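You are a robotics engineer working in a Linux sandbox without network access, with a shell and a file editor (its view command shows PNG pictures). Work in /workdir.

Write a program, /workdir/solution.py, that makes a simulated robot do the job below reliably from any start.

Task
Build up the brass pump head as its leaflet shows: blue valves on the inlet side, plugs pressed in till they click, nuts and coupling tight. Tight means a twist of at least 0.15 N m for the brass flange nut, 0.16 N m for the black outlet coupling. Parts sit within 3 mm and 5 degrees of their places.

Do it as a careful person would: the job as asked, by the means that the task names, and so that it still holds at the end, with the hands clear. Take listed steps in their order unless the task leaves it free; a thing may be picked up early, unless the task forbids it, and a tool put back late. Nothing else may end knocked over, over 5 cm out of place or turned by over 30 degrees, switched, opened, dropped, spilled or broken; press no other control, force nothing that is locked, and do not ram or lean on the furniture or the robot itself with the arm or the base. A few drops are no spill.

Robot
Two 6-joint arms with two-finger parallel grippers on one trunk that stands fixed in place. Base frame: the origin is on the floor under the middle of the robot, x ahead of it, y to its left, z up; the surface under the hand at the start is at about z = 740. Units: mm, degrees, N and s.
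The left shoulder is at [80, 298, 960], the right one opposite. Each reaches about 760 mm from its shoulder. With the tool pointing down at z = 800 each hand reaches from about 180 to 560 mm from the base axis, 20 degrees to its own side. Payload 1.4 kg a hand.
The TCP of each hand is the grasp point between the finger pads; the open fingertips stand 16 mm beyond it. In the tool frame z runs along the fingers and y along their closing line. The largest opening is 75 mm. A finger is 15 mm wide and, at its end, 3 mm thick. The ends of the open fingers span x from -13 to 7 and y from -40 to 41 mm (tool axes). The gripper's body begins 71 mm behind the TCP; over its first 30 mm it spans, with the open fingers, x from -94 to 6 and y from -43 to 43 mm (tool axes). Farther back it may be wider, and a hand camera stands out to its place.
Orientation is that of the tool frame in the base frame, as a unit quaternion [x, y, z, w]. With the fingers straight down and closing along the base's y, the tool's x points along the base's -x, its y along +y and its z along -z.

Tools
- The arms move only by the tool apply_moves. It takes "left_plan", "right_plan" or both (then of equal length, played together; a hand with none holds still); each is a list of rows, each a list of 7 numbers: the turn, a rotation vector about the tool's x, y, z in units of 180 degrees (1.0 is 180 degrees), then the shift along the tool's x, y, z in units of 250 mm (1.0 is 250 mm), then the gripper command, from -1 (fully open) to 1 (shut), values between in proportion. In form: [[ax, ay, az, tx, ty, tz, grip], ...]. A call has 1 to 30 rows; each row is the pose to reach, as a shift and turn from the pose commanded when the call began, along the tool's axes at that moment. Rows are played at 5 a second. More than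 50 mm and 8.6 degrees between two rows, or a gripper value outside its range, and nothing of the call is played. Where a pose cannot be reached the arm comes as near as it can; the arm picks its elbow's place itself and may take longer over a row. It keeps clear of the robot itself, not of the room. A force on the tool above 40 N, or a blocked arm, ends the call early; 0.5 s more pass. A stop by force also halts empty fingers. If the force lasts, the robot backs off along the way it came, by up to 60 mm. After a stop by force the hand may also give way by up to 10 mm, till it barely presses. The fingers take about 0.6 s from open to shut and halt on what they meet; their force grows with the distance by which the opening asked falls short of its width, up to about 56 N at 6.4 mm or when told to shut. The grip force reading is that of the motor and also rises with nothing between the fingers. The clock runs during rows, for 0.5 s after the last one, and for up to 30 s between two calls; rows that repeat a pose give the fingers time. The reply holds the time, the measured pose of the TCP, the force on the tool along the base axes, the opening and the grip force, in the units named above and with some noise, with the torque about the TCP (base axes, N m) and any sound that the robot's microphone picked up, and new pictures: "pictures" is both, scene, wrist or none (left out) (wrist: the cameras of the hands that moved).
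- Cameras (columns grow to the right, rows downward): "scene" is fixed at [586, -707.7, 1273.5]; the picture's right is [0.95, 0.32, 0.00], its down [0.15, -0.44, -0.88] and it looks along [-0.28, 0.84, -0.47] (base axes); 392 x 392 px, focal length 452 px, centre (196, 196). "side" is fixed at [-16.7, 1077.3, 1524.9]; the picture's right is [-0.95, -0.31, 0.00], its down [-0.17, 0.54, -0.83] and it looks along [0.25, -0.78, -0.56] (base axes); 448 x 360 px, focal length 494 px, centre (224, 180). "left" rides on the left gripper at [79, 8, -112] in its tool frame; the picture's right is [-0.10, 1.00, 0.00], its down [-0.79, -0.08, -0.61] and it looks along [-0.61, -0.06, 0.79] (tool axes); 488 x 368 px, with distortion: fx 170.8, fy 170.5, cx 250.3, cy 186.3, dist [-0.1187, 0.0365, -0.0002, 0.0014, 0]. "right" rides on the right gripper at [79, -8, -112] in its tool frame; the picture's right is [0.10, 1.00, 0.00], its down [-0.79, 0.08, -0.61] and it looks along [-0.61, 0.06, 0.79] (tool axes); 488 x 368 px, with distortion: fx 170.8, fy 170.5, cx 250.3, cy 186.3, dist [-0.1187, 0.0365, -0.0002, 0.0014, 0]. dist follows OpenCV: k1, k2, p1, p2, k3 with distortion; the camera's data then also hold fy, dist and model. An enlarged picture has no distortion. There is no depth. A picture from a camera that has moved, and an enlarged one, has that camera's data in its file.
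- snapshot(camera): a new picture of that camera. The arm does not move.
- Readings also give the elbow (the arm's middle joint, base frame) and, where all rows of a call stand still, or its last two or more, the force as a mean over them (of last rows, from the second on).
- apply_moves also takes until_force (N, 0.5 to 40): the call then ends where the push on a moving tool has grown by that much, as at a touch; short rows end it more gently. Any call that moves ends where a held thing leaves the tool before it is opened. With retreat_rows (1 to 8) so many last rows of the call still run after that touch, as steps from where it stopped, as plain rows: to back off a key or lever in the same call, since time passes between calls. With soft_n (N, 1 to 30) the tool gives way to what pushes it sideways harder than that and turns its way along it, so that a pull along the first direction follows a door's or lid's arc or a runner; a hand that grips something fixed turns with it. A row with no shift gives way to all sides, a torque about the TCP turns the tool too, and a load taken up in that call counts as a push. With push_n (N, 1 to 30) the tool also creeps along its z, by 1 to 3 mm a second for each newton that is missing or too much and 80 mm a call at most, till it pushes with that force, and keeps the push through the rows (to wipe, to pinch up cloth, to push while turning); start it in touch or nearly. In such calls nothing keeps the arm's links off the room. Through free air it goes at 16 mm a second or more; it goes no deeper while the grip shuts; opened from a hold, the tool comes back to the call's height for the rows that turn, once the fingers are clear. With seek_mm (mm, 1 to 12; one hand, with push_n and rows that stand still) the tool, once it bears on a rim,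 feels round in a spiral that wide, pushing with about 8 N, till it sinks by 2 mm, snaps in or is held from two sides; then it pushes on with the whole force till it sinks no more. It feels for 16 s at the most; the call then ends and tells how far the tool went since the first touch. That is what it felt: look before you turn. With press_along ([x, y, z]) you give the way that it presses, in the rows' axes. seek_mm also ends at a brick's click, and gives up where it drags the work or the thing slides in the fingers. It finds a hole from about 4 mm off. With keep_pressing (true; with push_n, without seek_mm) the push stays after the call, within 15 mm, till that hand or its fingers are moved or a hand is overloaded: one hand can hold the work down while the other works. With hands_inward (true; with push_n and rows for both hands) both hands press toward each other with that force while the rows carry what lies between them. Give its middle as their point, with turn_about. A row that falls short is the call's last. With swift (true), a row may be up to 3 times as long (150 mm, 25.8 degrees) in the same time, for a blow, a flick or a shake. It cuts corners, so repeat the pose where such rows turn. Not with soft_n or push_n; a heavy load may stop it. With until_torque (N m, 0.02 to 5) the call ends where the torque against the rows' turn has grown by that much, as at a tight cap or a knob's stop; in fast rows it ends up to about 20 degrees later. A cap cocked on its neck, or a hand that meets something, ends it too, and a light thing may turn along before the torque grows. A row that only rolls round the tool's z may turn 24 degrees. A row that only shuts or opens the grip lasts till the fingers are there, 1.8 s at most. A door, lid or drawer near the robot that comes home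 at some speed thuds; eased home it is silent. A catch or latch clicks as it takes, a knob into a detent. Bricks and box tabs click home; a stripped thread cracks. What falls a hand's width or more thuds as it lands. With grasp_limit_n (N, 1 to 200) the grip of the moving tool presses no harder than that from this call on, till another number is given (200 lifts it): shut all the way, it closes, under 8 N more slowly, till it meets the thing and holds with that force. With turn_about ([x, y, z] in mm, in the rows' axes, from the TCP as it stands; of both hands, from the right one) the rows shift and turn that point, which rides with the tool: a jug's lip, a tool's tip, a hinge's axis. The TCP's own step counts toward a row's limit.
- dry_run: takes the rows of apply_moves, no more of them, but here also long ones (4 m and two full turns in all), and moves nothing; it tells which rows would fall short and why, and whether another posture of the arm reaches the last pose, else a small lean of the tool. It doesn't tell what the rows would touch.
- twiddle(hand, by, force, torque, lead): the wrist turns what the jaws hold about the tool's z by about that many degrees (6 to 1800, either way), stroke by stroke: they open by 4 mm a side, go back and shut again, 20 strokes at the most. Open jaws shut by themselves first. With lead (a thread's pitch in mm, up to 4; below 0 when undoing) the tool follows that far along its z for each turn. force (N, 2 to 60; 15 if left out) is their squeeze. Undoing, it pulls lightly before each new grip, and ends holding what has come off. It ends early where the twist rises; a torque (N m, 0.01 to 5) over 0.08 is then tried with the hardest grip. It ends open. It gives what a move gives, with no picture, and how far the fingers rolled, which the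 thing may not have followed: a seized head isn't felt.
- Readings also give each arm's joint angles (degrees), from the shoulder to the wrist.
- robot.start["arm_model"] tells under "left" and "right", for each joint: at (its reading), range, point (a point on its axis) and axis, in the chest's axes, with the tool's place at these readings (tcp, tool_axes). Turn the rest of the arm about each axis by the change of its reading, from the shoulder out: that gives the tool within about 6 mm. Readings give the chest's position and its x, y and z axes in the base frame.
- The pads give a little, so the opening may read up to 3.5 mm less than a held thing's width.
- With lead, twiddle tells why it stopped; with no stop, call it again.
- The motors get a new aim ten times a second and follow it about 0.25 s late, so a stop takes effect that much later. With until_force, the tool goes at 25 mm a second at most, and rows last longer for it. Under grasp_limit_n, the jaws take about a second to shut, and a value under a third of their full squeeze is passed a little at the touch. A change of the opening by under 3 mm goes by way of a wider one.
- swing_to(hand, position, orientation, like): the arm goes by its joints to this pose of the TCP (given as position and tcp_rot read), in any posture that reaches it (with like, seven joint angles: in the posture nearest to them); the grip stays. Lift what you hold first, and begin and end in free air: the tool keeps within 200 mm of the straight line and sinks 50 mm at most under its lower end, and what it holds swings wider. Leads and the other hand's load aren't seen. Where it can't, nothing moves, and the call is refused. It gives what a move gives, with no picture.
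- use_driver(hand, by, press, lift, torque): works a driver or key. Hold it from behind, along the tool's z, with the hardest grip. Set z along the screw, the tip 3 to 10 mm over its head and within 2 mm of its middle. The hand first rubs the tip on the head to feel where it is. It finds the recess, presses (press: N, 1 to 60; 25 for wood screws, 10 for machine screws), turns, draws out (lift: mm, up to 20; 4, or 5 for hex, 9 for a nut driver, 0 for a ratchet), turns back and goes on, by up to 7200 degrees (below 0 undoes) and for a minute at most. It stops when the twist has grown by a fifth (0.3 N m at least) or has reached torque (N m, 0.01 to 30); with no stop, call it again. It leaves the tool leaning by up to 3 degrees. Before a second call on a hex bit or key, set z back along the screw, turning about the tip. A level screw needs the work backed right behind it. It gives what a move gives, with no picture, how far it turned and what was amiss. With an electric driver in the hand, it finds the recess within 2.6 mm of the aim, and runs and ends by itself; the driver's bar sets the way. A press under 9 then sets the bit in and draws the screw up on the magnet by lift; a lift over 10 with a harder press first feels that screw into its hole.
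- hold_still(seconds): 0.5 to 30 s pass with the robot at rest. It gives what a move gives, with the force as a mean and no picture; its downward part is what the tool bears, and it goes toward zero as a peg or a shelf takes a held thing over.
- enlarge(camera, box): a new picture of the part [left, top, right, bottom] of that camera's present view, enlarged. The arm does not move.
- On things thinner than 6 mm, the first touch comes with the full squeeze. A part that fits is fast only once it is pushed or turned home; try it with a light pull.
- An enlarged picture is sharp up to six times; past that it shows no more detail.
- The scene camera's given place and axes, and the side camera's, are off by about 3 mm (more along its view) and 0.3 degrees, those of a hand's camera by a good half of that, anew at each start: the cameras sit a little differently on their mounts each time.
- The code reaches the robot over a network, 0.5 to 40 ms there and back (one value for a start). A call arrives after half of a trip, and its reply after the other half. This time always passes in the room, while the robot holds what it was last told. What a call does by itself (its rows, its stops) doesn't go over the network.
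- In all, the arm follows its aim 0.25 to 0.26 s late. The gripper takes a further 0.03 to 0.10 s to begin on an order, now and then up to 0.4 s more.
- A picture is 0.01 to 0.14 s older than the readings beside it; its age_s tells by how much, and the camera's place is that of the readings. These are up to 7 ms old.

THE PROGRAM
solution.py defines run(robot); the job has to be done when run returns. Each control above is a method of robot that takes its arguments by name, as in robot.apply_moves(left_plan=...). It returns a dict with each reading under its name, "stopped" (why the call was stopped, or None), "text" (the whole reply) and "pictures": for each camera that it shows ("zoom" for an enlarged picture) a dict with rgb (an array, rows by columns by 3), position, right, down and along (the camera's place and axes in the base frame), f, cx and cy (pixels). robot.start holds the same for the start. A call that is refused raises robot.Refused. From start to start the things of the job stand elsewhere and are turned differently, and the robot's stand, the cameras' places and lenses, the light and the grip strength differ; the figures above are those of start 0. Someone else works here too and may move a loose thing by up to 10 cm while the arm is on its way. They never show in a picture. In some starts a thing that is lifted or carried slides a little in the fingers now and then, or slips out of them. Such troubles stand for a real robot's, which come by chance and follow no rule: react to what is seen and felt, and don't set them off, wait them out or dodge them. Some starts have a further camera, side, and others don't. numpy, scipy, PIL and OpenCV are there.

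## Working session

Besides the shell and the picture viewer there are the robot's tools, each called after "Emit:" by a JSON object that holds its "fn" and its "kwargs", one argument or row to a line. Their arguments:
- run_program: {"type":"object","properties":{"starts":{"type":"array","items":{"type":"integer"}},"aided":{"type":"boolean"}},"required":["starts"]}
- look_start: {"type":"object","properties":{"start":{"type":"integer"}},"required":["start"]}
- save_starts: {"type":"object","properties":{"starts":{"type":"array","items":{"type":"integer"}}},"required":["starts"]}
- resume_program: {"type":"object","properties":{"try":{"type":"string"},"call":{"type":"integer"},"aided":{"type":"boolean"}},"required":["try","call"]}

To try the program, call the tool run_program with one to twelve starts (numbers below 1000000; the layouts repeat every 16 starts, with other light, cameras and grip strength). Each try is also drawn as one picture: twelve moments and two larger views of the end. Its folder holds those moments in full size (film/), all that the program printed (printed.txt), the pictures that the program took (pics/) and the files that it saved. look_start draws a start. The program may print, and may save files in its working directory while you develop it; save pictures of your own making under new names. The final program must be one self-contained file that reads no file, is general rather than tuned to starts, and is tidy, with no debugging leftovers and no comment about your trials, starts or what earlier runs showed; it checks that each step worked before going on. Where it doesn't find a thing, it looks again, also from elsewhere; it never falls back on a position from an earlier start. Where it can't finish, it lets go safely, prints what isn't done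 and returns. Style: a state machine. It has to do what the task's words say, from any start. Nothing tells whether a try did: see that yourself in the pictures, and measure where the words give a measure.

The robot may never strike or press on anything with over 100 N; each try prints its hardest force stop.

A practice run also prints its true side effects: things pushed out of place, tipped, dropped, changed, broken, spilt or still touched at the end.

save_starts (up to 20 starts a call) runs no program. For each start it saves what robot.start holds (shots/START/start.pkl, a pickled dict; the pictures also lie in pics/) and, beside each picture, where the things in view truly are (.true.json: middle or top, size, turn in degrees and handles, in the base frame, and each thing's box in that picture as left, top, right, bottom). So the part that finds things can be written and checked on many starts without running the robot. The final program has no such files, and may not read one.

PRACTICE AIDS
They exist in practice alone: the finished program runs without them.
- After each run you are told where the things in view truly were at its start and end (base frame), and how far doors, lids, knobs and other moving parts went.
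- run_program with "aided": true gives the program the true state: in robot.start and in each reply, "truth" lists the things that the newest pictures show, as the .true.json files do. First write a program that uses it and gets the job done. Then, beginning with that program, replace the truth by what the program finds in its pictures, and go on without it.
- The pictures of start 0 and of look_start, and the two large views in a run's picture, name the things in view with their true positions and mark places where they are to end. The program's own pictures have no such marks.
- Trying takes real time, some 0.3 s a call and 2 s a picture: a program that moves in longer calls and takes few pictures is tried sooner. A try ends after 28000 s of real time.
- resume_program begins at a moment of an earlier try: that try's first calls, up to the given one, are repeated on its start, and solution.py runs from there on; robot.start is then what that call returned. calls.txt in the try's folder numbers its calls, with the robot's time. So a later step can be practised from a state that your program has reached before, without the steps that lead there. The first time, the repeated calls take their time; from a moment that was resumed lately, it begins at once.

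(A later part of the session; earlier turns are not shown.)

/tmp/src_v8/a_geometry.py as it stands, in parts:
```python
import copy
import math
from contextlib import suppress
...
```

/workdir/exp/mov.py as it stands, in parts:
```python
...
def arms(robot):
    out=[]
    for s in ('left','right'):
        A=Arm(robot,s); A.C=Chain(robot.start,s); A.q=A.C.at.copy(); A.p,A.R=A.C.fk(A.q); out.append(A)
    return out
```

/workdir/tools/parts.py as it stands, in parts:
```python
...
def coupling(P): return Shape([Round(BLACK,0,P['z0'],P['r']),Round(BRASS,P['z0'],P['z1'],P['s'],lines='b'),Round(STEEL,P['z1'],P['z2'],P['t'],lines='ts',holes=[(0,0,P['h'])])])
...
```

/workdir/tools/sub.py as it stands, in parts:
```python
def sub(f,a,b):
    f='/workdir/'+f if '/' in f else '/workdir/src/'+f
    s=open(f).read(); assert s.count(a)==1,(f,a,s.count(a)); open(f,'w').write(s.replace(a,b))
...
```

```bash
cd /workdir && cat > /tmp/ed10.py <<'EOF'
from sub import *
sub('src/a_geometry.py', "import copy\n", '''"""Builds up the brass pump head: valves, plugs, covers, flange nuts, jetter and outlet coupling.

The head and the parts are found by fitting their shapes to the pictures, and the head serves to
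calibrate the arms. The state machine at the end of the file fits one part after the other.
"""

import copy
''')
EOF
./py /tmp/ed10.py && python3 tools/build.py final && python3 /tmp/tidy.py; cp solution.py /tmp/final_v9.py; cp -r src /tmp/src_v9; grep -n "copy\." solution.py
```

```text
built ['final'] 2120
unused ['_', 'run']
edges {'eye'}
long []
[]
140:        other = copy.copy(self)
```

Emit:
{"fn": "run_program", "kwargs": {
  "starts": [152,137,138,139,140,141,142,143,144,145,146,147]
}}

```text
start 152: the program ran to its end; ended at 1685 s after 1071 calls; force stops 0; side effects: none; picture: runs/028_start152/film.png
truly, at the start (base frame, mm): blue check valve middle [315.0, -8.0, 755.0], turned 14.0 degrees; blue check valve middle [316.0, 265.0, 755.0], turned -114.0 degrees; blue check valve middle [356.0, -47.0, 755.0], turned 11.0 degrees; black valve cover middle [426.0, -44.0, 756.0], turned -45.0 degrees; red check valve middle [545.0, 351.0, 755.0], turned -156.0 degrees; red check valve middle [486.0, 368.0, 755.0], turned 133.0 degrees; red check valve middle [520.0, 298.0, 755.0], turned -172.0 degrees; black valve cover middle [470.0, 1.0, 756.0], turned -45.0 degrees; large jetter middle [612.0, -115.0, 753.0], turned 167.0 degrees; valve plug middle [386.0, 227.0, 750.0], turned 11.0 degrees; valve plug middle [351.0, 354.0, 750.0], turned -72.0 degrees; valve plug middle [412.0, 343.0, 750.0], turned -145.0 degrees; brass flange nut middle [660.0, -215.0, 747.0], turned 41.0 degrees; brass flange nut middle [503.0, -154.0, 747.0], turned 20.0 degrees; valve plug middle [377.0, 88.0, 750.0], turned -105.0 degrees; valve plug middle [266.0, 167.0, 750.0], turned -139.0 degrees
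truly, at the end (base frame, mm): blue check valve middle [527.0, 78.0, 789.0], turned 26.0 degrees; blue check valve middle [496.0, 108.0, 789.0], turned -107.0 degrees; blue check valve middle [557.0, 47.0, 789.0], turned 27.0 degrees; black valve cover middle [566.0, 117.0, 812.0], turned -45.0 degrees; red check valve middle [566.0, 116.0, 789.0], turned 168.0 degrees; red check valve middle [535.0, 147.0, 789.0], turned 85.0 degrees; red check valve middle [596.0, 86.0, 789.0], turned 159.0 degrees; black valve cover middle [527.0, 78.0, 812.0], turned -45.0 degrees; large jetter middle [558.0, -157.0, 748.0], turned 124.0 degrees; valve plug middle [497.0, 109.0, 798.0], turned -3.0 degrees; valve plug middle [535.0, 147.0, 798.0], turned -117.0 degrees; valve plug middle [596.0, 86.0, 798.0], turned -175.0 degrees; brass flange nut middle [619.0, 63.0, 823.0], turned -105.0 degrees; brass flange nut middle [581.0, 24.0, 823.0], turned 31.0 degrees; valve plug middle [558.0, 48.0, 798.0], turned -101.0 degrees; valve plug middle [565.0, 116.0, 798.0], turned -50.0 degrees
CARRY: the left arm was stopped: stopped in row 1 (left hand): the held thing left the tool; the commanded pose is now the measured one
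APPROACH: the nut doesn't lie as it did
APPROACH: the nut doesn't lie as it did
APPROACH: the nut doesn't lie as it did
APPROACH: the nut doesn't lie as it did
APPROACH: the nut doesn't lie as it did
APPROACH: the nut doesn't lie as it did
APPROACH: the nut doesn't lie as it did
APPROACH: the nut doesn't lie as it did
Not done: 2 x nut
Not done: 1 x jetter
Not done: 1 x coupling

start 137: the program ran to its end; ended at 1956 s after 1213 calls; force stops 0; side effects: none; picture: runs/028_start137/film.png
truly, at the start (base frame, mm): blue check valve middle [532.0, 166.0, 755.0], turned -62.0 degrees; blue check valve middle [524.0, 29.0, 755.0], turned -133.0 degrees; blue check valve middle [542.0, 84.0, 755.0], turned 57.0 degrees; black valve cover middle [205.0, -82.0, 752.0], turned -86.0 degrees; red check valve middle [299.0, 172.0, 755.0], turned 12.0 degrees; red check valve middle [277.0, 360.0, 755.0], turned 80.0 degrees; red check valve middle [191.0, 347.0, 755.0], turned 73.0 degrees; black valve cover middle [296.0, 18.0, 756.0], turned -87.0 degrees; large jetter middle [348.0, -152.0, 753.0], turned -60.0 degrees; valve plug middle [522.0, 245.0, 750.0], turned -11.0 degrees; valve plug middle [381.0, 267.0, 750.0], turned 145.0 degrees; valve plug middle [422.0, 368.0, 750.0], turned -49.0 degrees; brass flange nut middle [282.0, -200.0, 747.0], turned 23.0 degrees; brass flange nut middle [486.0, -241.0, 747.0], turned 175.0 degrees; valve plug middle [223.0, 122.0, 750.0], turned -21.0 degrees; valve plug middle [214.0, 185.0, 750.0], turned 67.0 degrees
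truly, at the end (base frame, mm): blue check valve middle [378.0, 76.0, 789.0], turned -107.0 degrees; blue check valve middle [377.0, -11.0, 789.0], turned -165.0 degrees; blue check valve middle [377.0, 32.0, 789.0], turned 43.0 degrees; black valve cover middle [431.0, 32.0, 812.0], turned -90.0 degrees; red check valve middle [432.0, -11.0, 789.0], turned -20.0 degrees; red check valve middle [432.0, 33.0, 789.0], turned 6.0 degrees; red check valve middle [432.0, 76.0, 789.0], turned -18.0 degrees; black valve cover middle [377.0, 32.0, 812.0], turned -90.0 degrees; large jetter middle [405.0, -96.0, 811.0], turned -75.0 degrees; valve plug middle [432.0, -10.0, 798.0], turned -59.0 degrees; valve plug middle [378.0, 75.0, 798.0], turned 113.0 degrees; valve plug middle [432.0, 75.0, 798.0], turned -168.0 degrees; brass flange nut middle [378.0, -44.0, 823.0], turned 31.0 degrees; brass flange nut middle [378.0, 108.0, 823.0], turned 158.0 degrees; valve plug middle [378.0, 33.0, 798.0], turned -52.0 degrees; valve plug middle [432.0, 32.0, 798.0], turned 157.0 degrees
GRASP: the fingers didn't close on the nut
The pump head is built up.

start 138: the program ran to its end; ended at 1969 s after 1184 calls; force stops 0; side effects: none; picture: runs/028_start138/film.png
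truly, at the start (base frame, mm): blue check valve middle [269.0, 255.0, 755.0], turned -7.0 degrees; blue check valve middle [544.0, 381.0, 755.0], turned 26.0 degrees; blue check valve middle [656.0, 217.0, 755.0], turned 6.0 degrees; black valve cover middle [291.0, 13.0, 753.0], turned -85.0 degrees; red check valve middle [430.0, 242.0, 755.0], turned -42.0 degrees; red check valve middle [511.0, 210.0, 755.0], turned 159.0 degrees; red check valve middle [402.0, 298.0, 755.0], turned 55.0 degrees; black valve cover middle [390.0, -1.0, 756.0], turned -86.0 degrees; large jetter middle [385.0, -151.0, 753.0], turned -103.0 degrees; valve plug middle [599.0, 193.0, 750.0], turned -76.0 degrees; valve plug middle [620.0, 126.0, 750.0], turned -110.0 degrees; valve plug middle [521.0, 324.0, 750.0], turned 7.0 degrees; brass flange nut middle [590.0, -261.0, 747.0], turned -47.0 degrees; brass flange nut middle [332.0, -214.0, 747.0], turned -59.0 degrees; valve plug middle [676.0, 388.0, 750.0], turned 129.0 degrees; valve plug middle [469.0, 333.0, 750.0], turned 156.0 degrees
truly, at the end (base frame, mm): blue check valve middle [478.0, 32.0, 789.0], turned 43.0 degrees; blue check valve middle [478.0, 75.0, 789.0], turned -18.0 degrees; blue check valve middle [478.0, -11.0, 789.0], turned -24.0 degrees; black valve cover middle [531.0, 32.0, 812.0], turned -90.0 degrees; red check valve middle [532.0, 32.0, 789.0], turned -56.0 degrees; red check valve middle [532.0, -11.0, 789.0], turned 131.0 degrees; red check valve middle [532.0, 75.0, 789.0], turned 25.0 degrees; black valve cover middle [478.0, 32.0, 812.0], turned -90.0 degrees; large jetter middle [505.0, -96.0, 811.0], turned -104.0 degrees; valve plug middle [478.0, 75.0, 798.0], turned -147.0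 degrees; valve plug middle [478.0, -11.0, 798.0], turned -115.0 degrees; valve plug middle [532.0, -10.0, 798.0], turned -45.0 degrees; brass flange nut middle [532.0, -44.0, 823.0], turned -30.0 degrees; brass flange nut middle [532.0, 108.0, 823.0], turned -94.0 degrees; valve plug middle [532.0, 75.0, 798.0], turned 32.0 degrees; valve plug middle [532.0, 32.0, 798.0], turned 109.0 degrees
GRASP: the left arm was stopped: stopped in row 6 (left hand): the held thing left the tool; the commanded pose is now the measured one
GRASP: the fingers didn't close on the cover
TIGHTEN: the left arm was stopped: stopped in row 2 (left hand): the held thing left the tool; the commanded pose is now the measured one
The pump head is built up.

start 139: the program ran to its end; ended at 1966 s after 1186 calls; force stops 0; side effects: none; picture: runs/028_start139/film.png
truly, at the start (base frame, mm): blue check valve middle [471.0, 196.0, 755.0], turned 129.0 degrees; blue check valve middle [394.0, 317.0, 755.0], turned 69.0 degrees; blue check valve middle [373.0, 78.0, 755.0], turned -28.0 degrees; black valve cover middle [320.0, -32.0, 756.0], turned -90.0 degrees; red check valve middle [271.0, -32.0, 755.0], turned -7.0 degrees; red check valve middle [323.0, 109.0, 755.0], turned -21.0 degrees; red check valve middle [610.0, 21.0, 755.0], turned -161.0 degrees; black valve cover middle [378.0, -56.0, 756.0], turned -91.0 degrees; large jetter middle [270.0, -295.0, 753.0], turned -121.0 degrees; valve plug middle [568.0, 145.0, 750.0], turned -100.0 degrees; valve plug middle [292.0, 246.0, 750.0], turned -122.0 degrees; valve plug middle [376.0, 140.0, 750.0], turned -112.0 degrees; brass flange nut middle [388.0, -241.0, 747.0], turned -72.0 degrees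; brass flange nut middle [277.0, -163.0, 747.0], turned 85.0 degrees; valve plug middle [514.0, 357.0, 750.0], turned 164.0 degrees; valve plug middle [417.0, 267.0, 750.0], turned -7.0 degrees
truly, at the end (base frame, mm): blue check valve middle [478.0, -17.0, 789.0], turned 103.0 degrees; blue check valve middle [478.0, 26.0, 789.0], turned 39.0 degrees; blue check valve middle [478.0, -60.0, 789.0], turned -16.0 degrees; black valve cover middle [531.0, -18.0, 812.0], turned -90.0 degrees; red check valve middle [532.0, 26.0, 789.0], turned -35.0 degrees; red check valve middle [532.0, -18.0, 789.0], turned -53.0 degrees; red check valve middle [532.0, -60.0, 789.0], turned -171.0 degrees; black valve cover middle [477.0, -17.0, 812.0], turned -90.0 degrees; large jetter middle [505.0, -146.0, 811.0], turned -1.0 degrees; valve plug middle [478.0, -60.0, 798.0], turned -114.0 degrees; valve plug middle [532.0, -17.0, 798.0], turned -152.0 degrees; valve plug middle [478.0, -17.0, 798.0], turned -117.0 degrees; brass flange nut middle [478.0, -93.0, 823.0], turned 10.0 degrees; brass flange nut middle [478.0, 59.0, 823.0], turned 27.0 degrees; valve plug middle [532.0, 26.0, 798.0], turned 103.0 degrees; valve plug middle [478.0, 26.0, 798.0], turned -62.0 degrees
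APPROACH: the blue valve doesn't lie as it did
The pump head is built up.

start 140: the program ran to its end; ended at 1496 s after 921 calls; force stops 0; side effects: none; picture: runs/028_start140/film.png
truly, at the start (base frame, mm): blue check valve middle [488.0, 357.0, 755.0], turned -152.0 degrees; blue check valve middle [272.0, 191.0, 755.0], turned 48.0 degrees; blue check valve middle [324.0, 363.0, 755.0], turned 128.0 degrees; black valve cover middle [173.0, 48.0, 744.0], turned -91.0 degrees; red check valve middle [573.0, 415.0, 755.0], turned 171.0 degrees; red check valve middle [343.0, 230.0, 755.0], turned 78.0 degrees; red check valve middle [238.0, 418.0, 755.0], turned -170.0 degrees; black valve cover middle [286.0, 55.0, 756.0], turned -94.0 degrees; large jetter middle [386.0, -124.0, 753.0], turned -58.0 degrees; valve plug middle [296.0, 260.0, 750.0], turned 94.0 degrees; valve plug middle [221.0, 204.0, 750.0], turned 77.0 degrees; valve plug middle [174.0, 289.0, 750.0], turned 23.0 degrees; brass flange nut middle [506.0, 27.0, 747.0], turned 66.0 degrees; brass flange nut middle [276.0, -238.0, 747.0], turned 136.0 degrees; valve plug middle [634.0, 281.0, 750.0], turned 33.0 degrees; valve plug middle [510.0, 88.0, 750.0], turned 138.0 degrees
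truly, at the end (base frame, mm): blue check valve middle [378.0, 126.0, 789.0], turned 150.0 degrees; blue check valve middle [378.0, 39.0, 789.0], turned 103.0 degrees; blue check valve middle [378.0, 83.0, 789.0], turned 70.0 degrees; black valve cover middle [432.0, 83.0, 812.0], turned -90.0 degrees; red check valve middle [432.0, 83.0, 789.0], turned 130.0 degrees; red check valve middle [431.0, 39.0, 789.0], turned 77.0 degrees; red check valve middle [432.0, 126.0, 789.0], turned 174.0 degrees; black valve cover middle [378.0, 82.0, 812.0], turned -90.0 degrees; large jetter middle [386.0, -124.0, 753.0], turned -58.0 degrees; valve plug middle [378.0, 125.0, 798.0], turned 34.0 degrees; valve plug middle [432.0, 39.0, 798.0], turned -178.0 degrees; valve plug middle [432.0, 125.0, 798.0], turned 114.0 degrees; brass flange nut middle [378.0, 6.0, 823.0], turned -15.0 degrees; brass flange nut middle [432.0, 7.0, 823.0], turned -81.0 degrees; valve plug middle [432.0, 82.0, 798.0], turned 5.0 degrees; valve plug middle [378.0, 39.0, 798.0], turned 78.0 degrees
APPROACH: the blue valve doesn't lie as it did
GRASP: the fingers didn't close on the plug
CARRY: the left arm was stopped: stopped in row 1 (left hand): the held thing left the tool; the commanded pose is now the measured one
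CARRY: the right arm was stopped: stopped in row 8 (right hand): the held thing left the tool; the commanded pose is now the measured one
No loose nut was seen.
No loose nut was seen.
No loose nut was seen.
No loose nut was seen.
Not done: 2 x nut
Not done: 1 x jetter
Not done: 1 x coupling

start 141: the program ran to its end; ended at 1934 s after 1175 calls; force stops 0; side effects: none; picture: runs/028_start141/film.png
truly, at the start (base frame, mm): blue check valve middle [435.0, 230.0, 755.0], turned 12.0 degrees; blue check valve middle [518.0, 3.0, 755.0], turned 116.0 degrees; blue check valve middle [228.0, 119.0, 755.0], turned 119.0 degrees; black valve cover middle [202.0, -111.0, 756.0], turned -97.0 degrees; red check valve middle [389.0, 46.0, 755.0], turned -43.0 degrees; red check valve middle [280.0, 40.0, 755.0], turned 178.0 degrees; red check valve middle [175.0, 162.0, 755.0], turned 42.0 degrees; black valve cover middle [285.0, -141.0, 756.0], turned -95.0 degrees; large jetter middle [373.0, -365.0, 753.0], turned 82.0 degrees; valve plug middle [300.0, 132.0, 750.0], turned 84.0 degrees; valve plug middle [489.0, -120.0, 750.0], turned 29.0 degrees; valve plug middle [339.0, 80.0, 750.0], turned 71.0 degrees; brass flange nut middle [531.0, -206.0, 747.0], turned -22.0 degrees; brass flange nut middle [455.0, -352.0, 747.0], turned 78.0 degrees; valve plug middle [492.0, 55.0, 750.0], turned -77.0 degrees; valve plug middle [431.0, 122.0, 750.0], turned 145.0 degrees
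truly, at the end (base frame, mm): blue check valve middle [378.0, -75.0, 789.0], turned -37.0 degrees; blue check valve middle [378.0, -161.0, 789.0], turned 75.0 degrees; blue check valve middle [377.0, -118.0, 789.0], turned 76.0 degrees; black valve cover middle [432.0, -118.0, 812.0], turned 90.0 degrees; red check valve middle [432.0, -161.0, 789.0], turned -162.0 degrees; red check valve middle [431.0, -118.0, 789.0], turned 162.0 degrees; red check valve middle [432.0, -75.0, 789.0], turned -106.0 degrees; black valve cover middle [377.0, -117.0, 812.0], turned -90.0 degrees; large jetter middle [405.0, -246.0, 811.0], turned 52.0 degrees; valve plug middle [432.0, -75.0, 798.0], turned 100.0 degrees; valve plug middle [378.0, -161.0, 798.0], turned 90.0 degrees; valve plug middle [378.0, -75.0, 798.0], turned 86.0 degrees; brass flange nut middle [378.0, -194.0, 823.0], turned 89.0 degrees; brass flange nut middle [432.0, -193.0, 823.0], turned 14.0 degrees; valve plug middle [432.0, -161.0, 798.0], turned -106.0 degrees; valve plug middle [432.0, -118.0, 798.0], turned 131.0 degrees
CARRY: the right arm was stopped: stopped in row 1 (right hand): the held thing left the tool; the commanded pose is now the measured one
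The pump head is built up.

start 142: the program ran to its end; ended at 2069 s after 1277 calls; force stops 0; side effects: none; picture: runs/028_start142/film.png
truly, at the start (base frame, mm): blue check valve middle [280.0, 353.0, 755.0], turned -80.0 degrees; blue check valve middle [377.0, 219.0, 755.0], turned 89.0 degrees; blue check valve middle [406.0, 372.0, 755.0], turned -47.0 degrees; black valve cover middle [189.0, 28.0, 751.0], turned -90.0 degrees; red check valve middle [204.0, 236.0, 755.0], turned -70.0 degrees; red check valve middle [470.0, 290.0, 755.0], turned 66.0 degrees; red check valve middle [575.0, 171.0, 755.0], turned -96.0 degrees; black valve cover middle [279.0, 14.0, 756.0], turned -78.0 degrees; large jetter middle [331.0, -265.0, 753.0], turned 16.0 degrees; valve plug middle [196.0, 296.0, 750.0], turned 178.0 degrees; valve plug middle [544.0, 309.0, 750.0], turned 95.0 degrees; valve plug middle [255.0, 191.0, 750.0], turned 71.0 degrees; brass flange nut middle [323.0, 217.0, 747.0], turned 59.0 degrees; brass flange nut middle [481.0, -217.0, 747.0], turned -85.0 degrees; valve plug middle [457.0, 360.0, 750.0], turned 44.0 degrees; valve plug middle [273.0, 282.0, 750.0], turned 17.0 degrees
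truly, at the end (base frame, mm): blue check valve middle [378.0, 33.0, 789.0], turned -171.0 degrees; blue check valve middle [378.0, -10.0, 789.0], turned 73.0 degrees; blue check valve middle [378.0, 76.0, 789.0], turned -51.0 degrees; black valve cover middle [431.0, 33.0, 812.0], turned 90.0 degrees; red check valve middle [432.0, 75.0, 789.0], turned 171.0 degrees; red check valve middle [432.0, 33.0, 789.0], turned 49.0 degrees; red check valve middle [432.0, -11.0, 789.0], turned -126.0 degrees; black valve cover middle [377.0, 32.0, 812.0], turned -90.0 degrees; large jetter middle [405.0, -96.0, 811.0], turned 31.0 degrees; valve plug middle [432.0, 75.0, 798.0], turned -150.0 degrees; valve plug middle [432.0, -11.0, 798.0], turned 31.0 degrees; valve plug middle [378.0, 33.0, 798.0], turned 72.0 degrees; brass flange nut middle [378.0, 109.0, 823.0], turned -92.0 degrees; brass flange nut middle [432.0, 109.0, 823.0], turned -144.0 degrees; valve plug middle [432.0, 32.0, 798.0], turned -13.0 degrees; valve plug middle [378.0, 76.0, 798.0], turned -73.0 degrees
The pump head is built up.

start 143: the program ran to its end; ended at 2272 s after 1494 calls; force stops 0; side effects: none; picture: runs/028_start143/film.png
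truly, at the start (base frame, mm): blue check valve middle [454.0, 222.0, 755.0], turned 20.0 degrees; blue check valve middle [496.0, 140.0, 755.0], turned -171.0 degrees; blue check valve middle [275.0, 159.0, 755.0], turned 153.0 degrees; black valve cover middle [192.0, -155.0, 754.0], turned -78.0 degrees; red check valve middle [281.0, 221.0, 755.0], turned -55.0 degrees; red check valve middle [513.0, -39.0, 755.0], turned -163.0 degrees; red check valve middle [214.0, 7.0, 755.0], turned -90.0 degrees; black valve cover middle [282.0, -142.0, 756.0], turned -81.0 degrees; large jetter middle [284.0, -402.0, 753.0], turned -13.0 degrees; valve plug middle [292.0, 87.0, 750.0], turned -118.0 degrees; valve plug middle [590.0, 112.0, 750.0], turned -152.0 degrees; valve plug middle [348.0, 55.0, 750.0], turned 162.0 degrees; brass flange nut middle [462.0, -369.0, 747.0], turned -4.0 degrees; brass flange nut middle [205.0, -422.0, 747.0], turned -39.0 degrees; valve plug middle [522.0, -90.0, 750.0], turned -51.0 degrees; valve plug middle [279.0, 19.0, 750.0], turned 151.0 degrees
truly, at the end (base frame, mm): blue check valve middle [378.0, -74.0, 789.0], turned -24.0 degrees; blue check valve middle [378.0, -160.0, 789.0], turned 141.0 degrees; blue check valve middle [378.0, -117.0, 789.0], turned 107.0 degrees; black valve cover middle [432.0, -118.0, 812.0], turned -90.0 degrees; red check valve middle [432.0, -74.0, 789.0], turned -101.0 degrees; red check valve middle [432.0, -160.0, 789.0], turned -179.0 degrees; red check valve middle [432.0, -117.0, 789.0], turned -134.0 degrees; black valve cover middle [377.0, -117.0, 812.0], turned -90.0 degrees; large jetter middle [406.0, -245.0, 811.0], turned 3.0 degrees; valve plug middle [378.0, -74.0,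 798.0], turned -105.0 degrees; valve plug middle [432.0, -74.0, 798.0], turned 146.0 degrees; valve plug middle [378.0, -117.0, 798.0], turned 148.0 degrees; brass flange nut middle [378.0, -41.0, 823.0], turned -84.0 degrees; brass flange nut middle [432.0, -193.0, 823.0], turned -43.0 degrees; valve plug middle [378.0, -160.0, 798.0], turned -18.0 degrees; valve plug middle [432.0, -117.0, 798.0], turned -111.0 degrees
APPROACH: the plug doesn't lie as it did
GRASP: the fingers didn't close on the cover
No loose cover was seen.
The pump head is built up.

start 144: the program ran to its end; ended at 1928 s after 1175 calls; force stops 0; side effects: none; picture: runs/028_start144/film.png
truly, at the start (base frame, mm): blue check valve middle [298.0, 375.0, 755.0], turned 116.0 degrees; blue check valve middle [550.0, 158.0, 755.0], turned -54.0 degrees; blue check valve middle [528.0, 96.0, 755.0], turned 72.0 degrees; black valve cover middle [218.0, 23.0, 756.0], turned -99.0 degrees; red check valve middle [210.0, 282.0, 755.0], turned -57.0 degrees; red check valve middle [414.0, 281.0, 755.0], turned -163.0 degrees; red check valve middle [544.0, 247.0, 755.0], turned 145.0 degrees; black valve cover middle [280.0, 18.0, 756.0], turned -90.0 degrees; large jetter middle [313.0, -72.0, 748.0], turned 98.0 degrees; valve plug middle [222.0, 351.0, 750.0], turned 9.0 degrees; valve plug middle [431.0, 202.0, 750.0], turned -95.0 degrees; valve plug middle [355.0, 235.0, 750.0], turned -10.0 degrees; brass flange nut middle [311.0, -207.0, 747.0], turned 9.0 degrees; brass flange nut middle [285.0, -131.0, 747.0], turned 53.0 degrees; valve plug middle [241.0, 225.0, 750.0], turned -159.0 degrees; valve plug middle [374.0, 166.0, 750.0], turned -115.0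 degrees
truly, at the end (base frame, mm): blue check valve middle [378.0, 76.0, 789.0], turned 64.0 degrees; blue check valve middle [378.0, 33.0, 789.0], turned -70.0 degrees; blue check valve middle [378.0, -10.0, 789.0], turned 58.0 degrees; black valve cover middle [431.0, 33.0, 812.0], turned -90.0 degrees; red check valve middle [432.0, 76.0, 789.0], turned -134.0 degrees; red check valve middle [432.0, 32.0, 789.0], turned 167.0 degrees; red check valve middle [432.0, -10.0, 789.0], turned 97.0 degrees; black valve cover middle [377.0, 32.0, 812.0], turned -90.0 degrees; large jetter middle [405.0, -95.0, 811.0], turned -47.0 degrees; valve plug middle [432.0, 76.0, 798.0], turned -81.0 degrees; valve plug middle [378.0, 33.0, 798.0], turned -127.0 degrees; valve plug middle [378.0, 76.0, 798.0], turned -55.0 degrees; brass flange nut middle [432.0, 108.0, 823.0], turned -37.0 degrees; brass flange nut middle [378.0, -43.0, 823.0], turned 146.0 degrees; valve plug middle [432.0, -11.0, 798.0], turned -129.0 degrees; valve plug middle [378.0, -10.0, 798.0], turned -114.0 degrees
The pump head is built up.

start 145: the program ran to its end; ended at 2320 s after 1452 calls; force stops 0; side effects: none; picture: runs/028_start145/film.png
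truly, at the start (base frame, mm): blue check valve middle [292.0, 180.0, 755.0], turned -65.0 degrees; blue check valve middle [507.0, 234.0, 755.0], turned 75.0 degrees; blue check valve middle [629.0, 142.0, 755.0], turned -62.0 degrees; black valve cover middle [288.0, 3.0, 752.0], turned -86.0 degrees; red check valve middle [557.0, 194.0, 755.0], turned 131.0 degrees; red check valve middle [622.0, 375.0, 755.0], turned -159.0 degrees; red check valve middle [390.0, 154.0, 755.0], turned -58.0 degrees; black valve cover middle [374.0, 16.0, 756.0], turned -82.0 degrees; large jetter middle [532.0, -195.0, 753.0], turned -74.0 degrees; valve plug middle [682.0, 302.0, 750.0], turned -109.0 degrees; valve plug middle [333.0, 248.0, 750.0], turned -141.0 degrees; valve plug middle [621.0, 42.0, 750.0], turned -143.0 degrees; brass flange nut middle [448.0, -194.0, 747.0], turned -160.0 degrees; brass flange nut middle [325.0, -132.0, 747.0], turned 69.0 degrees; valve plug middle [484.0, 348.0, 750.0], turned -165.0 degrees; valve plug middle [277.0, 344.0, 750.0], turned -129.0 degrees
truly, at the end (base frame, mm): blue check valve middle [478.0, 76.0, 789.0], turned -21.0 degrees; blue check valve middle [478.0, 33.0, 789.0], turned 46.0 degrees; blue check valve middle [478.0, -10.0, 789.0], turned -82.0 degrees; black valve cover middle [531.0, 32.0, 812.0], turned 90.0 degrees; red check valve middle [532.0, -11.0, 789.0], turned 114.0 degrees; red check valve middle [532.0, 76.0, 789.0], turned 171.0 degrees; red check valve middle [532.0, 32.0, 789.0], turned -76.0 degrees; black valve cover middle [477.0, 32.0, 812.0], turned -90.0 degrees; large jetter middle [505.0, -96.0, 811.0], turned -58.0 degrees; valve plug middle [532.0, -10.0, 798.0], turned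 -153.0 degrees; valve plug middle [478.0, 75.0, 798.0], turned 174.0 degrees; valve plug middle [478.0, -11.0, 798.0], turned -129.0 degrees; brass flange nut middle [532.0, -43.0, 823.0], turned -93.0 degrees; brass flange nut middle [478.0, 108.0, 823.0], turned 40.0 degrees; valve plug middle [532.0, 33.0, 798.0], turned 135.0 degrees; valve plug middle [532.0, 76.0, 798.0], turned 96.0 degrees
INSERT: the plug doesn't go in
The pump head is built up.

start 146: the program ran to its end; ended at 1940 s after 1126 calls; force stops 0; side effects: none; picture: runs/028_start146/film.png
truly, at the start (base frame, mm): blue check valve middle [466.0, 219.0, 755.0], turned 26.0 degrees; blue check valve middle [235.0, 285.0, 755.0], turned 135.0 degrees; blue check valve middle [378.0, 236.0, 755.0], turned -166.0 degrees; black valve cover middle [220.0, -32.0, 756.0], turned -90.0 degrees; red check valve middle [544.0, 24.0, 755.0], turned 118.0 degrees; red check valve middle [211.0, 171.0, 755.0], turned -149.0 degrees; red check valve middle [514.0, -23.0, 755.0], turned 34.0 degrees; black valve cover middle [280.0, -32.0, 756.0], turned -90.0 degrees; large jetter middle [373.0, -221.0, 753.0], turned -180.0 degrees; valve plug middle [447.0, 271.0, 750.0], turned -100.0 degrees; valve plug middle [519.0, -92.0, 750.0], turned -155.0 degrees; valve plug middle [177.0, 37.0, 750.0], turned 2.0 degrees; brass flange nut middle [314.0, -221.0, 747.0], turned -67.0 degrees; brass flange nut middle [259.0, -162.0, 747.0], turned 101.0 degrees; valve plug middle [440.0, 140.0, 750.0], turned 112.0 degrees; valve plug middle [219.0, 100.0, 750.0], turned -44.0 degrees
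truly, at the end (base frame, mm): blue check valve middle [378.0, -61.0, 789.0], turned -37.0 degrees; blue check valve middle [378.0, 26.0, 789.0], turned 117.0 degrees; blue check valve middle [378.0, -17.0, 789.0], turned 162.0 degrees; black valve cover middle [431.0, -18.0, 812.0], turned -90.0 degrees; red check valve middle [432.0, -17.0, 789.0], turned 100.0 degrees; red check valve middle [432.0, 26.0, 789.0], turned 107.0 degrees; red check valve middle [432.0, -61.0, 789.0], turned 0.0 degrees; black valve cover middle [377.0, -18.0, 812.0], turned -90.0 degrees; large jetter middle [405.0, -146.0, 811.0], turned 90.0 degrees; valve plug middle [432.0, 25.0, 798.0], turned -145.0 degrees; valve plug middle [378.0, -60.0, 798.0], turned -121.0 degrees; valve plug middle [432.0, -61.0, 798.0], turned 120.0 degrees; brass flange nut middle [378.0, -93.0, 823.0], turned 67.0 degrees; brass flange nut middle [432.0, 58.0, 823.0], turned -142.0 degrees; valve plug middle [378.0, -17.0, 798.0], turned 38.0 degrees; valve plug middle [378.0, 26.0, 798.0], turned -75.0 degrees
GRASP: the fingers didn't close on the nut
The pump head is built up.

start 147: the program ran to its end; ended at 1966 s after 1204 calls; force stops 0; side effects: none; picture: runs/028_start147/film.png
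truly, at the start (base frame, mm): blue check valve middle [578.0, 271.0, 755.0], turned 92.0 degrees; blue check valve middle [170.0, -64.0, 755.0], turned -27.0 degrees; blue check valve middle [443.0, 154.0, 755.0], turned 91.0 degrees; black valve cover middle [220.0, -82.0, 756.0], turned -90.0 degrees; red check valve middle [499.0, 141.0, 755.0], turned -9.0 degrees; red check valve middle [312.0, 95.0, 755.0], turned 87.0 degrees; red check valve middle [420.0, 299.0, 755.0], turned -90.0 degrees; black valve cover middle [286.0, -72.0, 756.0], turned -91.0 degrees; large jetter middle [538.0, -157.0, 753.0], turned 12.0 degrees; valve plug middle [331.0, 147.0, 750.0], turned 34.0 degrees; valve plug middle [597.0, 197.0, 750.0], turned -15.0 degrees; valve plug middle [519.0, -62.0, 750.0], turned -167.0 degrees; brass flange nut middle [299.0, -207.0, 747.0], turned -117.0 degrees; brass flange nut middle [477.0, -387.0, 747.0], turned 43.0 degrees; valve plug middle [511.0, 65.0, 750.0], turned -150.0 degrees; valve plug middle [232.0, 248.0, 750.0], turned -111.0 degrees
truly, at the end (base frame, mm): blue check valve middle [378.0, -24.0, 789.0], turned 34.0 degrees; blue check valve middle [378.0, -110.0, 789.0], turned 99.0 degrees; blue check valve middle [378.0, -67.0, 789.0], turned 62.0 degrees; black valve cover middle [431.0, -68.0, 812.0], turned -90.0 degrees; red check valve middle [432.0, -68.0, 789.0], turned -39.0 degrees; red check valve middle [432.0, -111.0, 789.0], turned 81.0 degrees; red check valve middle [432.0, -24.0, 789.0], turned -137.0 degrees; black valve cover middle [377.0, -67.0, 812.0], turned -90.0 degrees; large jetter middle [405.0, -195.0, 811.0], turned -1.0 degrees; valve plug middle [432.0, -110.0, 798.0], turned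 5.0 degrees; valve plug middle [432.0, -67.0, 798.0], turned -46.0 degrees; valve plug middle [378.0, -110.0, 798.0], turned -137.0 degrees; brass flange nut middle [378.0, -143.0, 823.0], turned -112.0 degrees; brass flange nut middle [432.0, -143.0, 823.0], turned -169.0 degrees; valve plug middle [378.0, -67.0, 798.0], turned 180.0 degrees; valve plug middle [432.0, -24.0, 798.0], turned 116.0 degrees
The pump head is built up.
```

View /workdir/runs/028_start140/film.png

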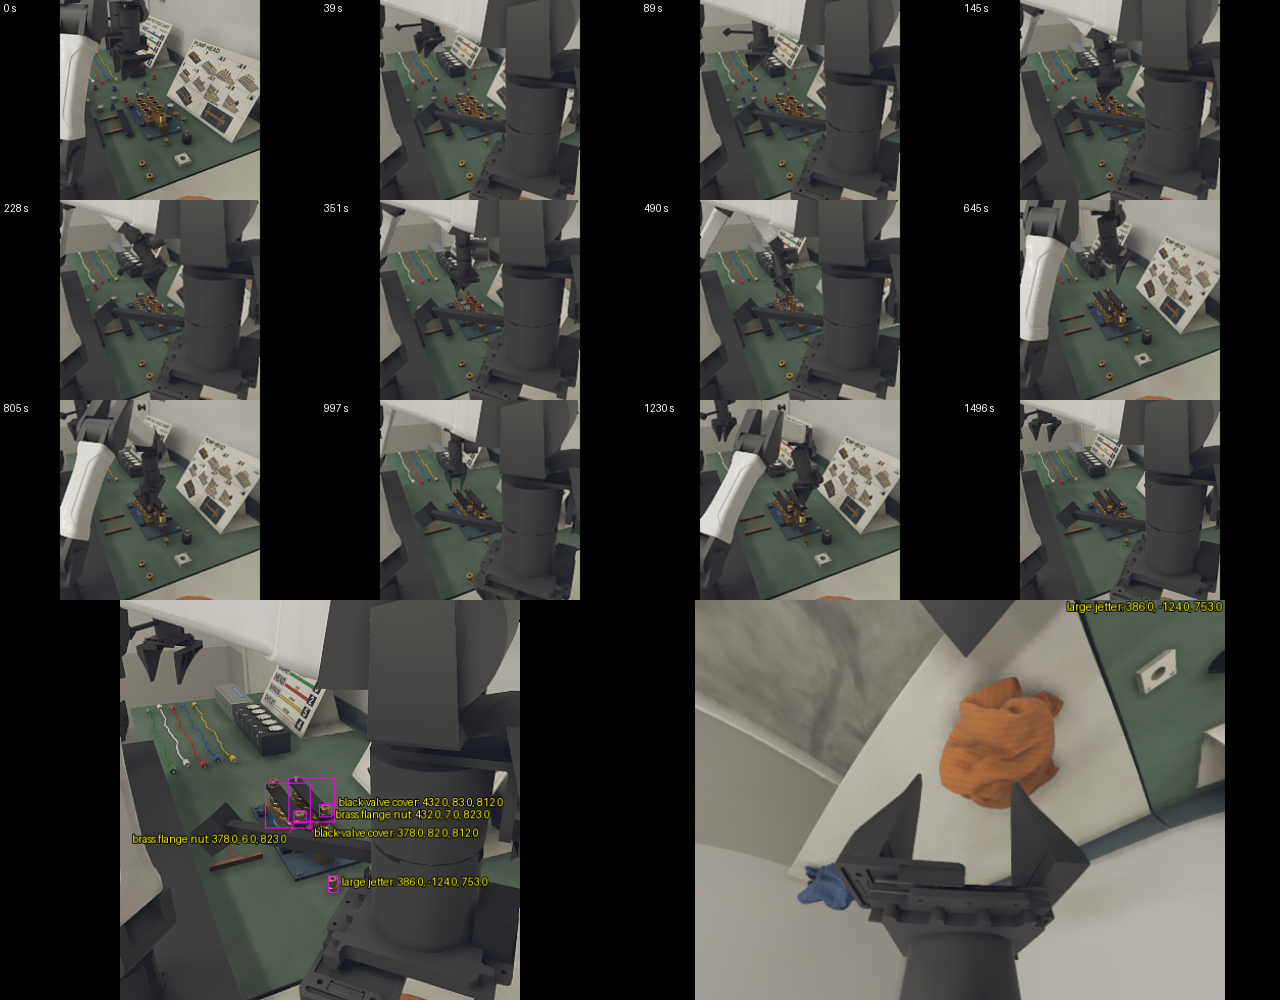

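View /workdir/runs/028_start152/film.png

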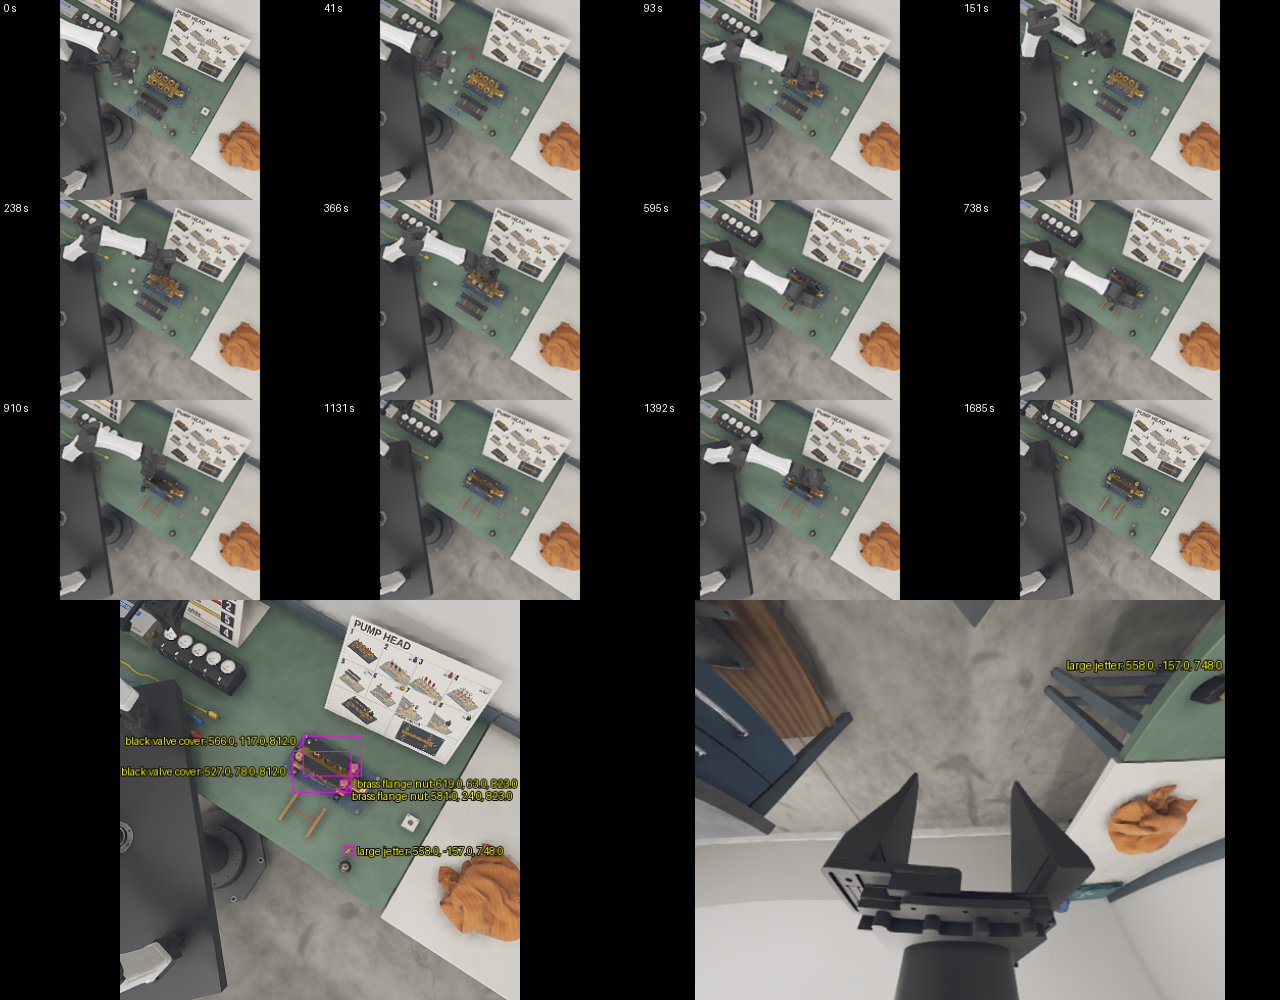

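```bash
cd /workdir; ls runs/028_start140 runs/028_start140/film; grep -n "left the tool" runs/028_start140/calls.txt | cut -c1-250; tail -120 runs/028_start140/calls.txt | cut -c1-130 | head -60; cat tools/pick.py; cat /tmp/d3.py
```

```text
runs/028_start140:
calls.txt
film
film.png
pics
printed.txt
solution.py

runs/028_start140/film:
00_0s.png
01_39s.png
02_89s.png
03_145s.png
04_228s.png
05_351s.png
06_490s.png
07_645s.png
08_805s.png
09_997s.png
10_1230s.png
11_1496s.png
802 1361.6 s apply_moves
803 1362.9 s apply_moves
804 1366.1 s apply_moves
805 1369.3 s apply_moves
806 1370.0 s apply_moves
807 1371.7 s apply_moves
808 1377.5 s apply_moves
809 1378.8 s apply_moves
810 1380.5 s apply_moves
811 1381.2 s apply_moves
812 1382.5 s apply_moves
813 1384.1 s apply_moves
814 1386.8 s apply_moves
815 1386.9 s enlarge
816 1387.3 s enlarge
817 1387.4 s enlarge
818 1390.4 s apply_moves
819 1390.5 s enlarge
820 1390.8 s enlarge
821 1392.9 s apply_moves
822 1392.9 s enlarge
823 1393.2 s enlarge
824 1393.4 s enlarge
825 1394.3 s enlarge
826 1397.5 s apply_moves
827 1397.6 s enlarge
828 1397.9 s enlarge
829 1398.0 s enlarge
830 1398.8 s enlarge
831 1403.0 s apply_moves
832 1403.7 s swing_to
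833 1407.1 s apply_moves
834 1407.1 s enlarge
835 1407.6 s enlarge
836 1410.0 s apply_moves
837 1410.1 s enlarge
838 1410.5 s enlarge
839 1410.7 s enlarge
840 1413.8 s apply_moves
841 1413.8 s enlarge
842 1414.1 s enlarge
843 1414.3 s enlarge
844 1417.5 s apply_moves
845 1417.5 s enlarge
846 1418.0 s enlarge
847 1418.2 s enlarge
848 1418.8 s enlarge
849 1419.8 s enlarge
850 1421.0 s enlarge
851 1425.0 s apply_moves
852 1425.0 s enlarge
853 1425.3 s enlarge
854 1427.8 s apply_moves
855 1427.9 s enlarge
856 1428.2 s enlarge
857 1430.7 s apply_moves
858 1430.8 s enlarge
859 1431.3 s enlarge
860 1433.8 s apply_moves
861 1433.8 s enlarge
"""./py tools/pick.py OUT cols size RUN:n,n,n ...: chosen enlarged pictures with their fits"""
from dev import *
out,cols,size=sys.argv[1],int(sys.argv[2]),int(sys.argv[3]); ims=[]
for arg in sys.argv[4:]:
    r,ns=arg.split(':'); r=r if '_' in r else os.path.basename(sorted(glob.glob(f'runs/*_start{r}'))[-1]); st,LOG,FITS,FF=getrun(r)
    for n in map(int,ns.split(',')):
        n=max(k for k in FF if k<=n); im=np.array(Image.open(FF[n]).convert('RGB')); k=size/max(im.shape[:2])
        im=cv2.resize(((im/255.)**.75*255).astype(np.uint8),None,fx=k,fy=k,interpolation=cv2.INTER_AREA if k<1 else cv2.INTER_CUBIC)
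        F=sorted((x for x in FITS if x['n']==n),key=lambda x:(x['name']=='HEAD',-x['support']))[:3]
        for x,c in list(zip(F,[(0,255,255),(255,0,255),(255,128,0)]))[::-1]:
            for p in x['pix']:
                u=((p+.5)*k-.5).round().astype(int)
                if 0<=u[0]<im.shape[1] and 0<=u[1]<im.shape[0]: im[u[1],u[0]]=c
        ims.append(label(im,f"{r[9:]}:{n} "+' '.join(f"{x['name'][:5]} {x['support']:.2f}" for x in F)))
tile(ims,f'view/{out}.png',cols)
from dev import *
run=sys.argv[1]; st,LOG,FITS,FF=getrun(run)
for rg in sys.argv[2:]:
    a,b=map(int,rg.split('-'))
    for l in LOG[a-1:b]:
        r=l['rep']; ks=[k for k in l['kw'] if k.endswith('plan')]
        if not ks: print(l['n'],l['name']); continue
        s=ks[0][:-5]; P=np.array(l['kw'][ks[0]])
        print(l['n'],r['t'],s,len(P),'last',(P[-1]*([180]*3+[250]*3+[1])).round(1),{k:v for k,v in l['kw'].items() if k!=ks[0]},r[s+'_position'],r[s+'_joint angles'],r[s+'_width'],r[s+'_finger_force'],r[s+'_wrist_force'],r['stopped'])
```

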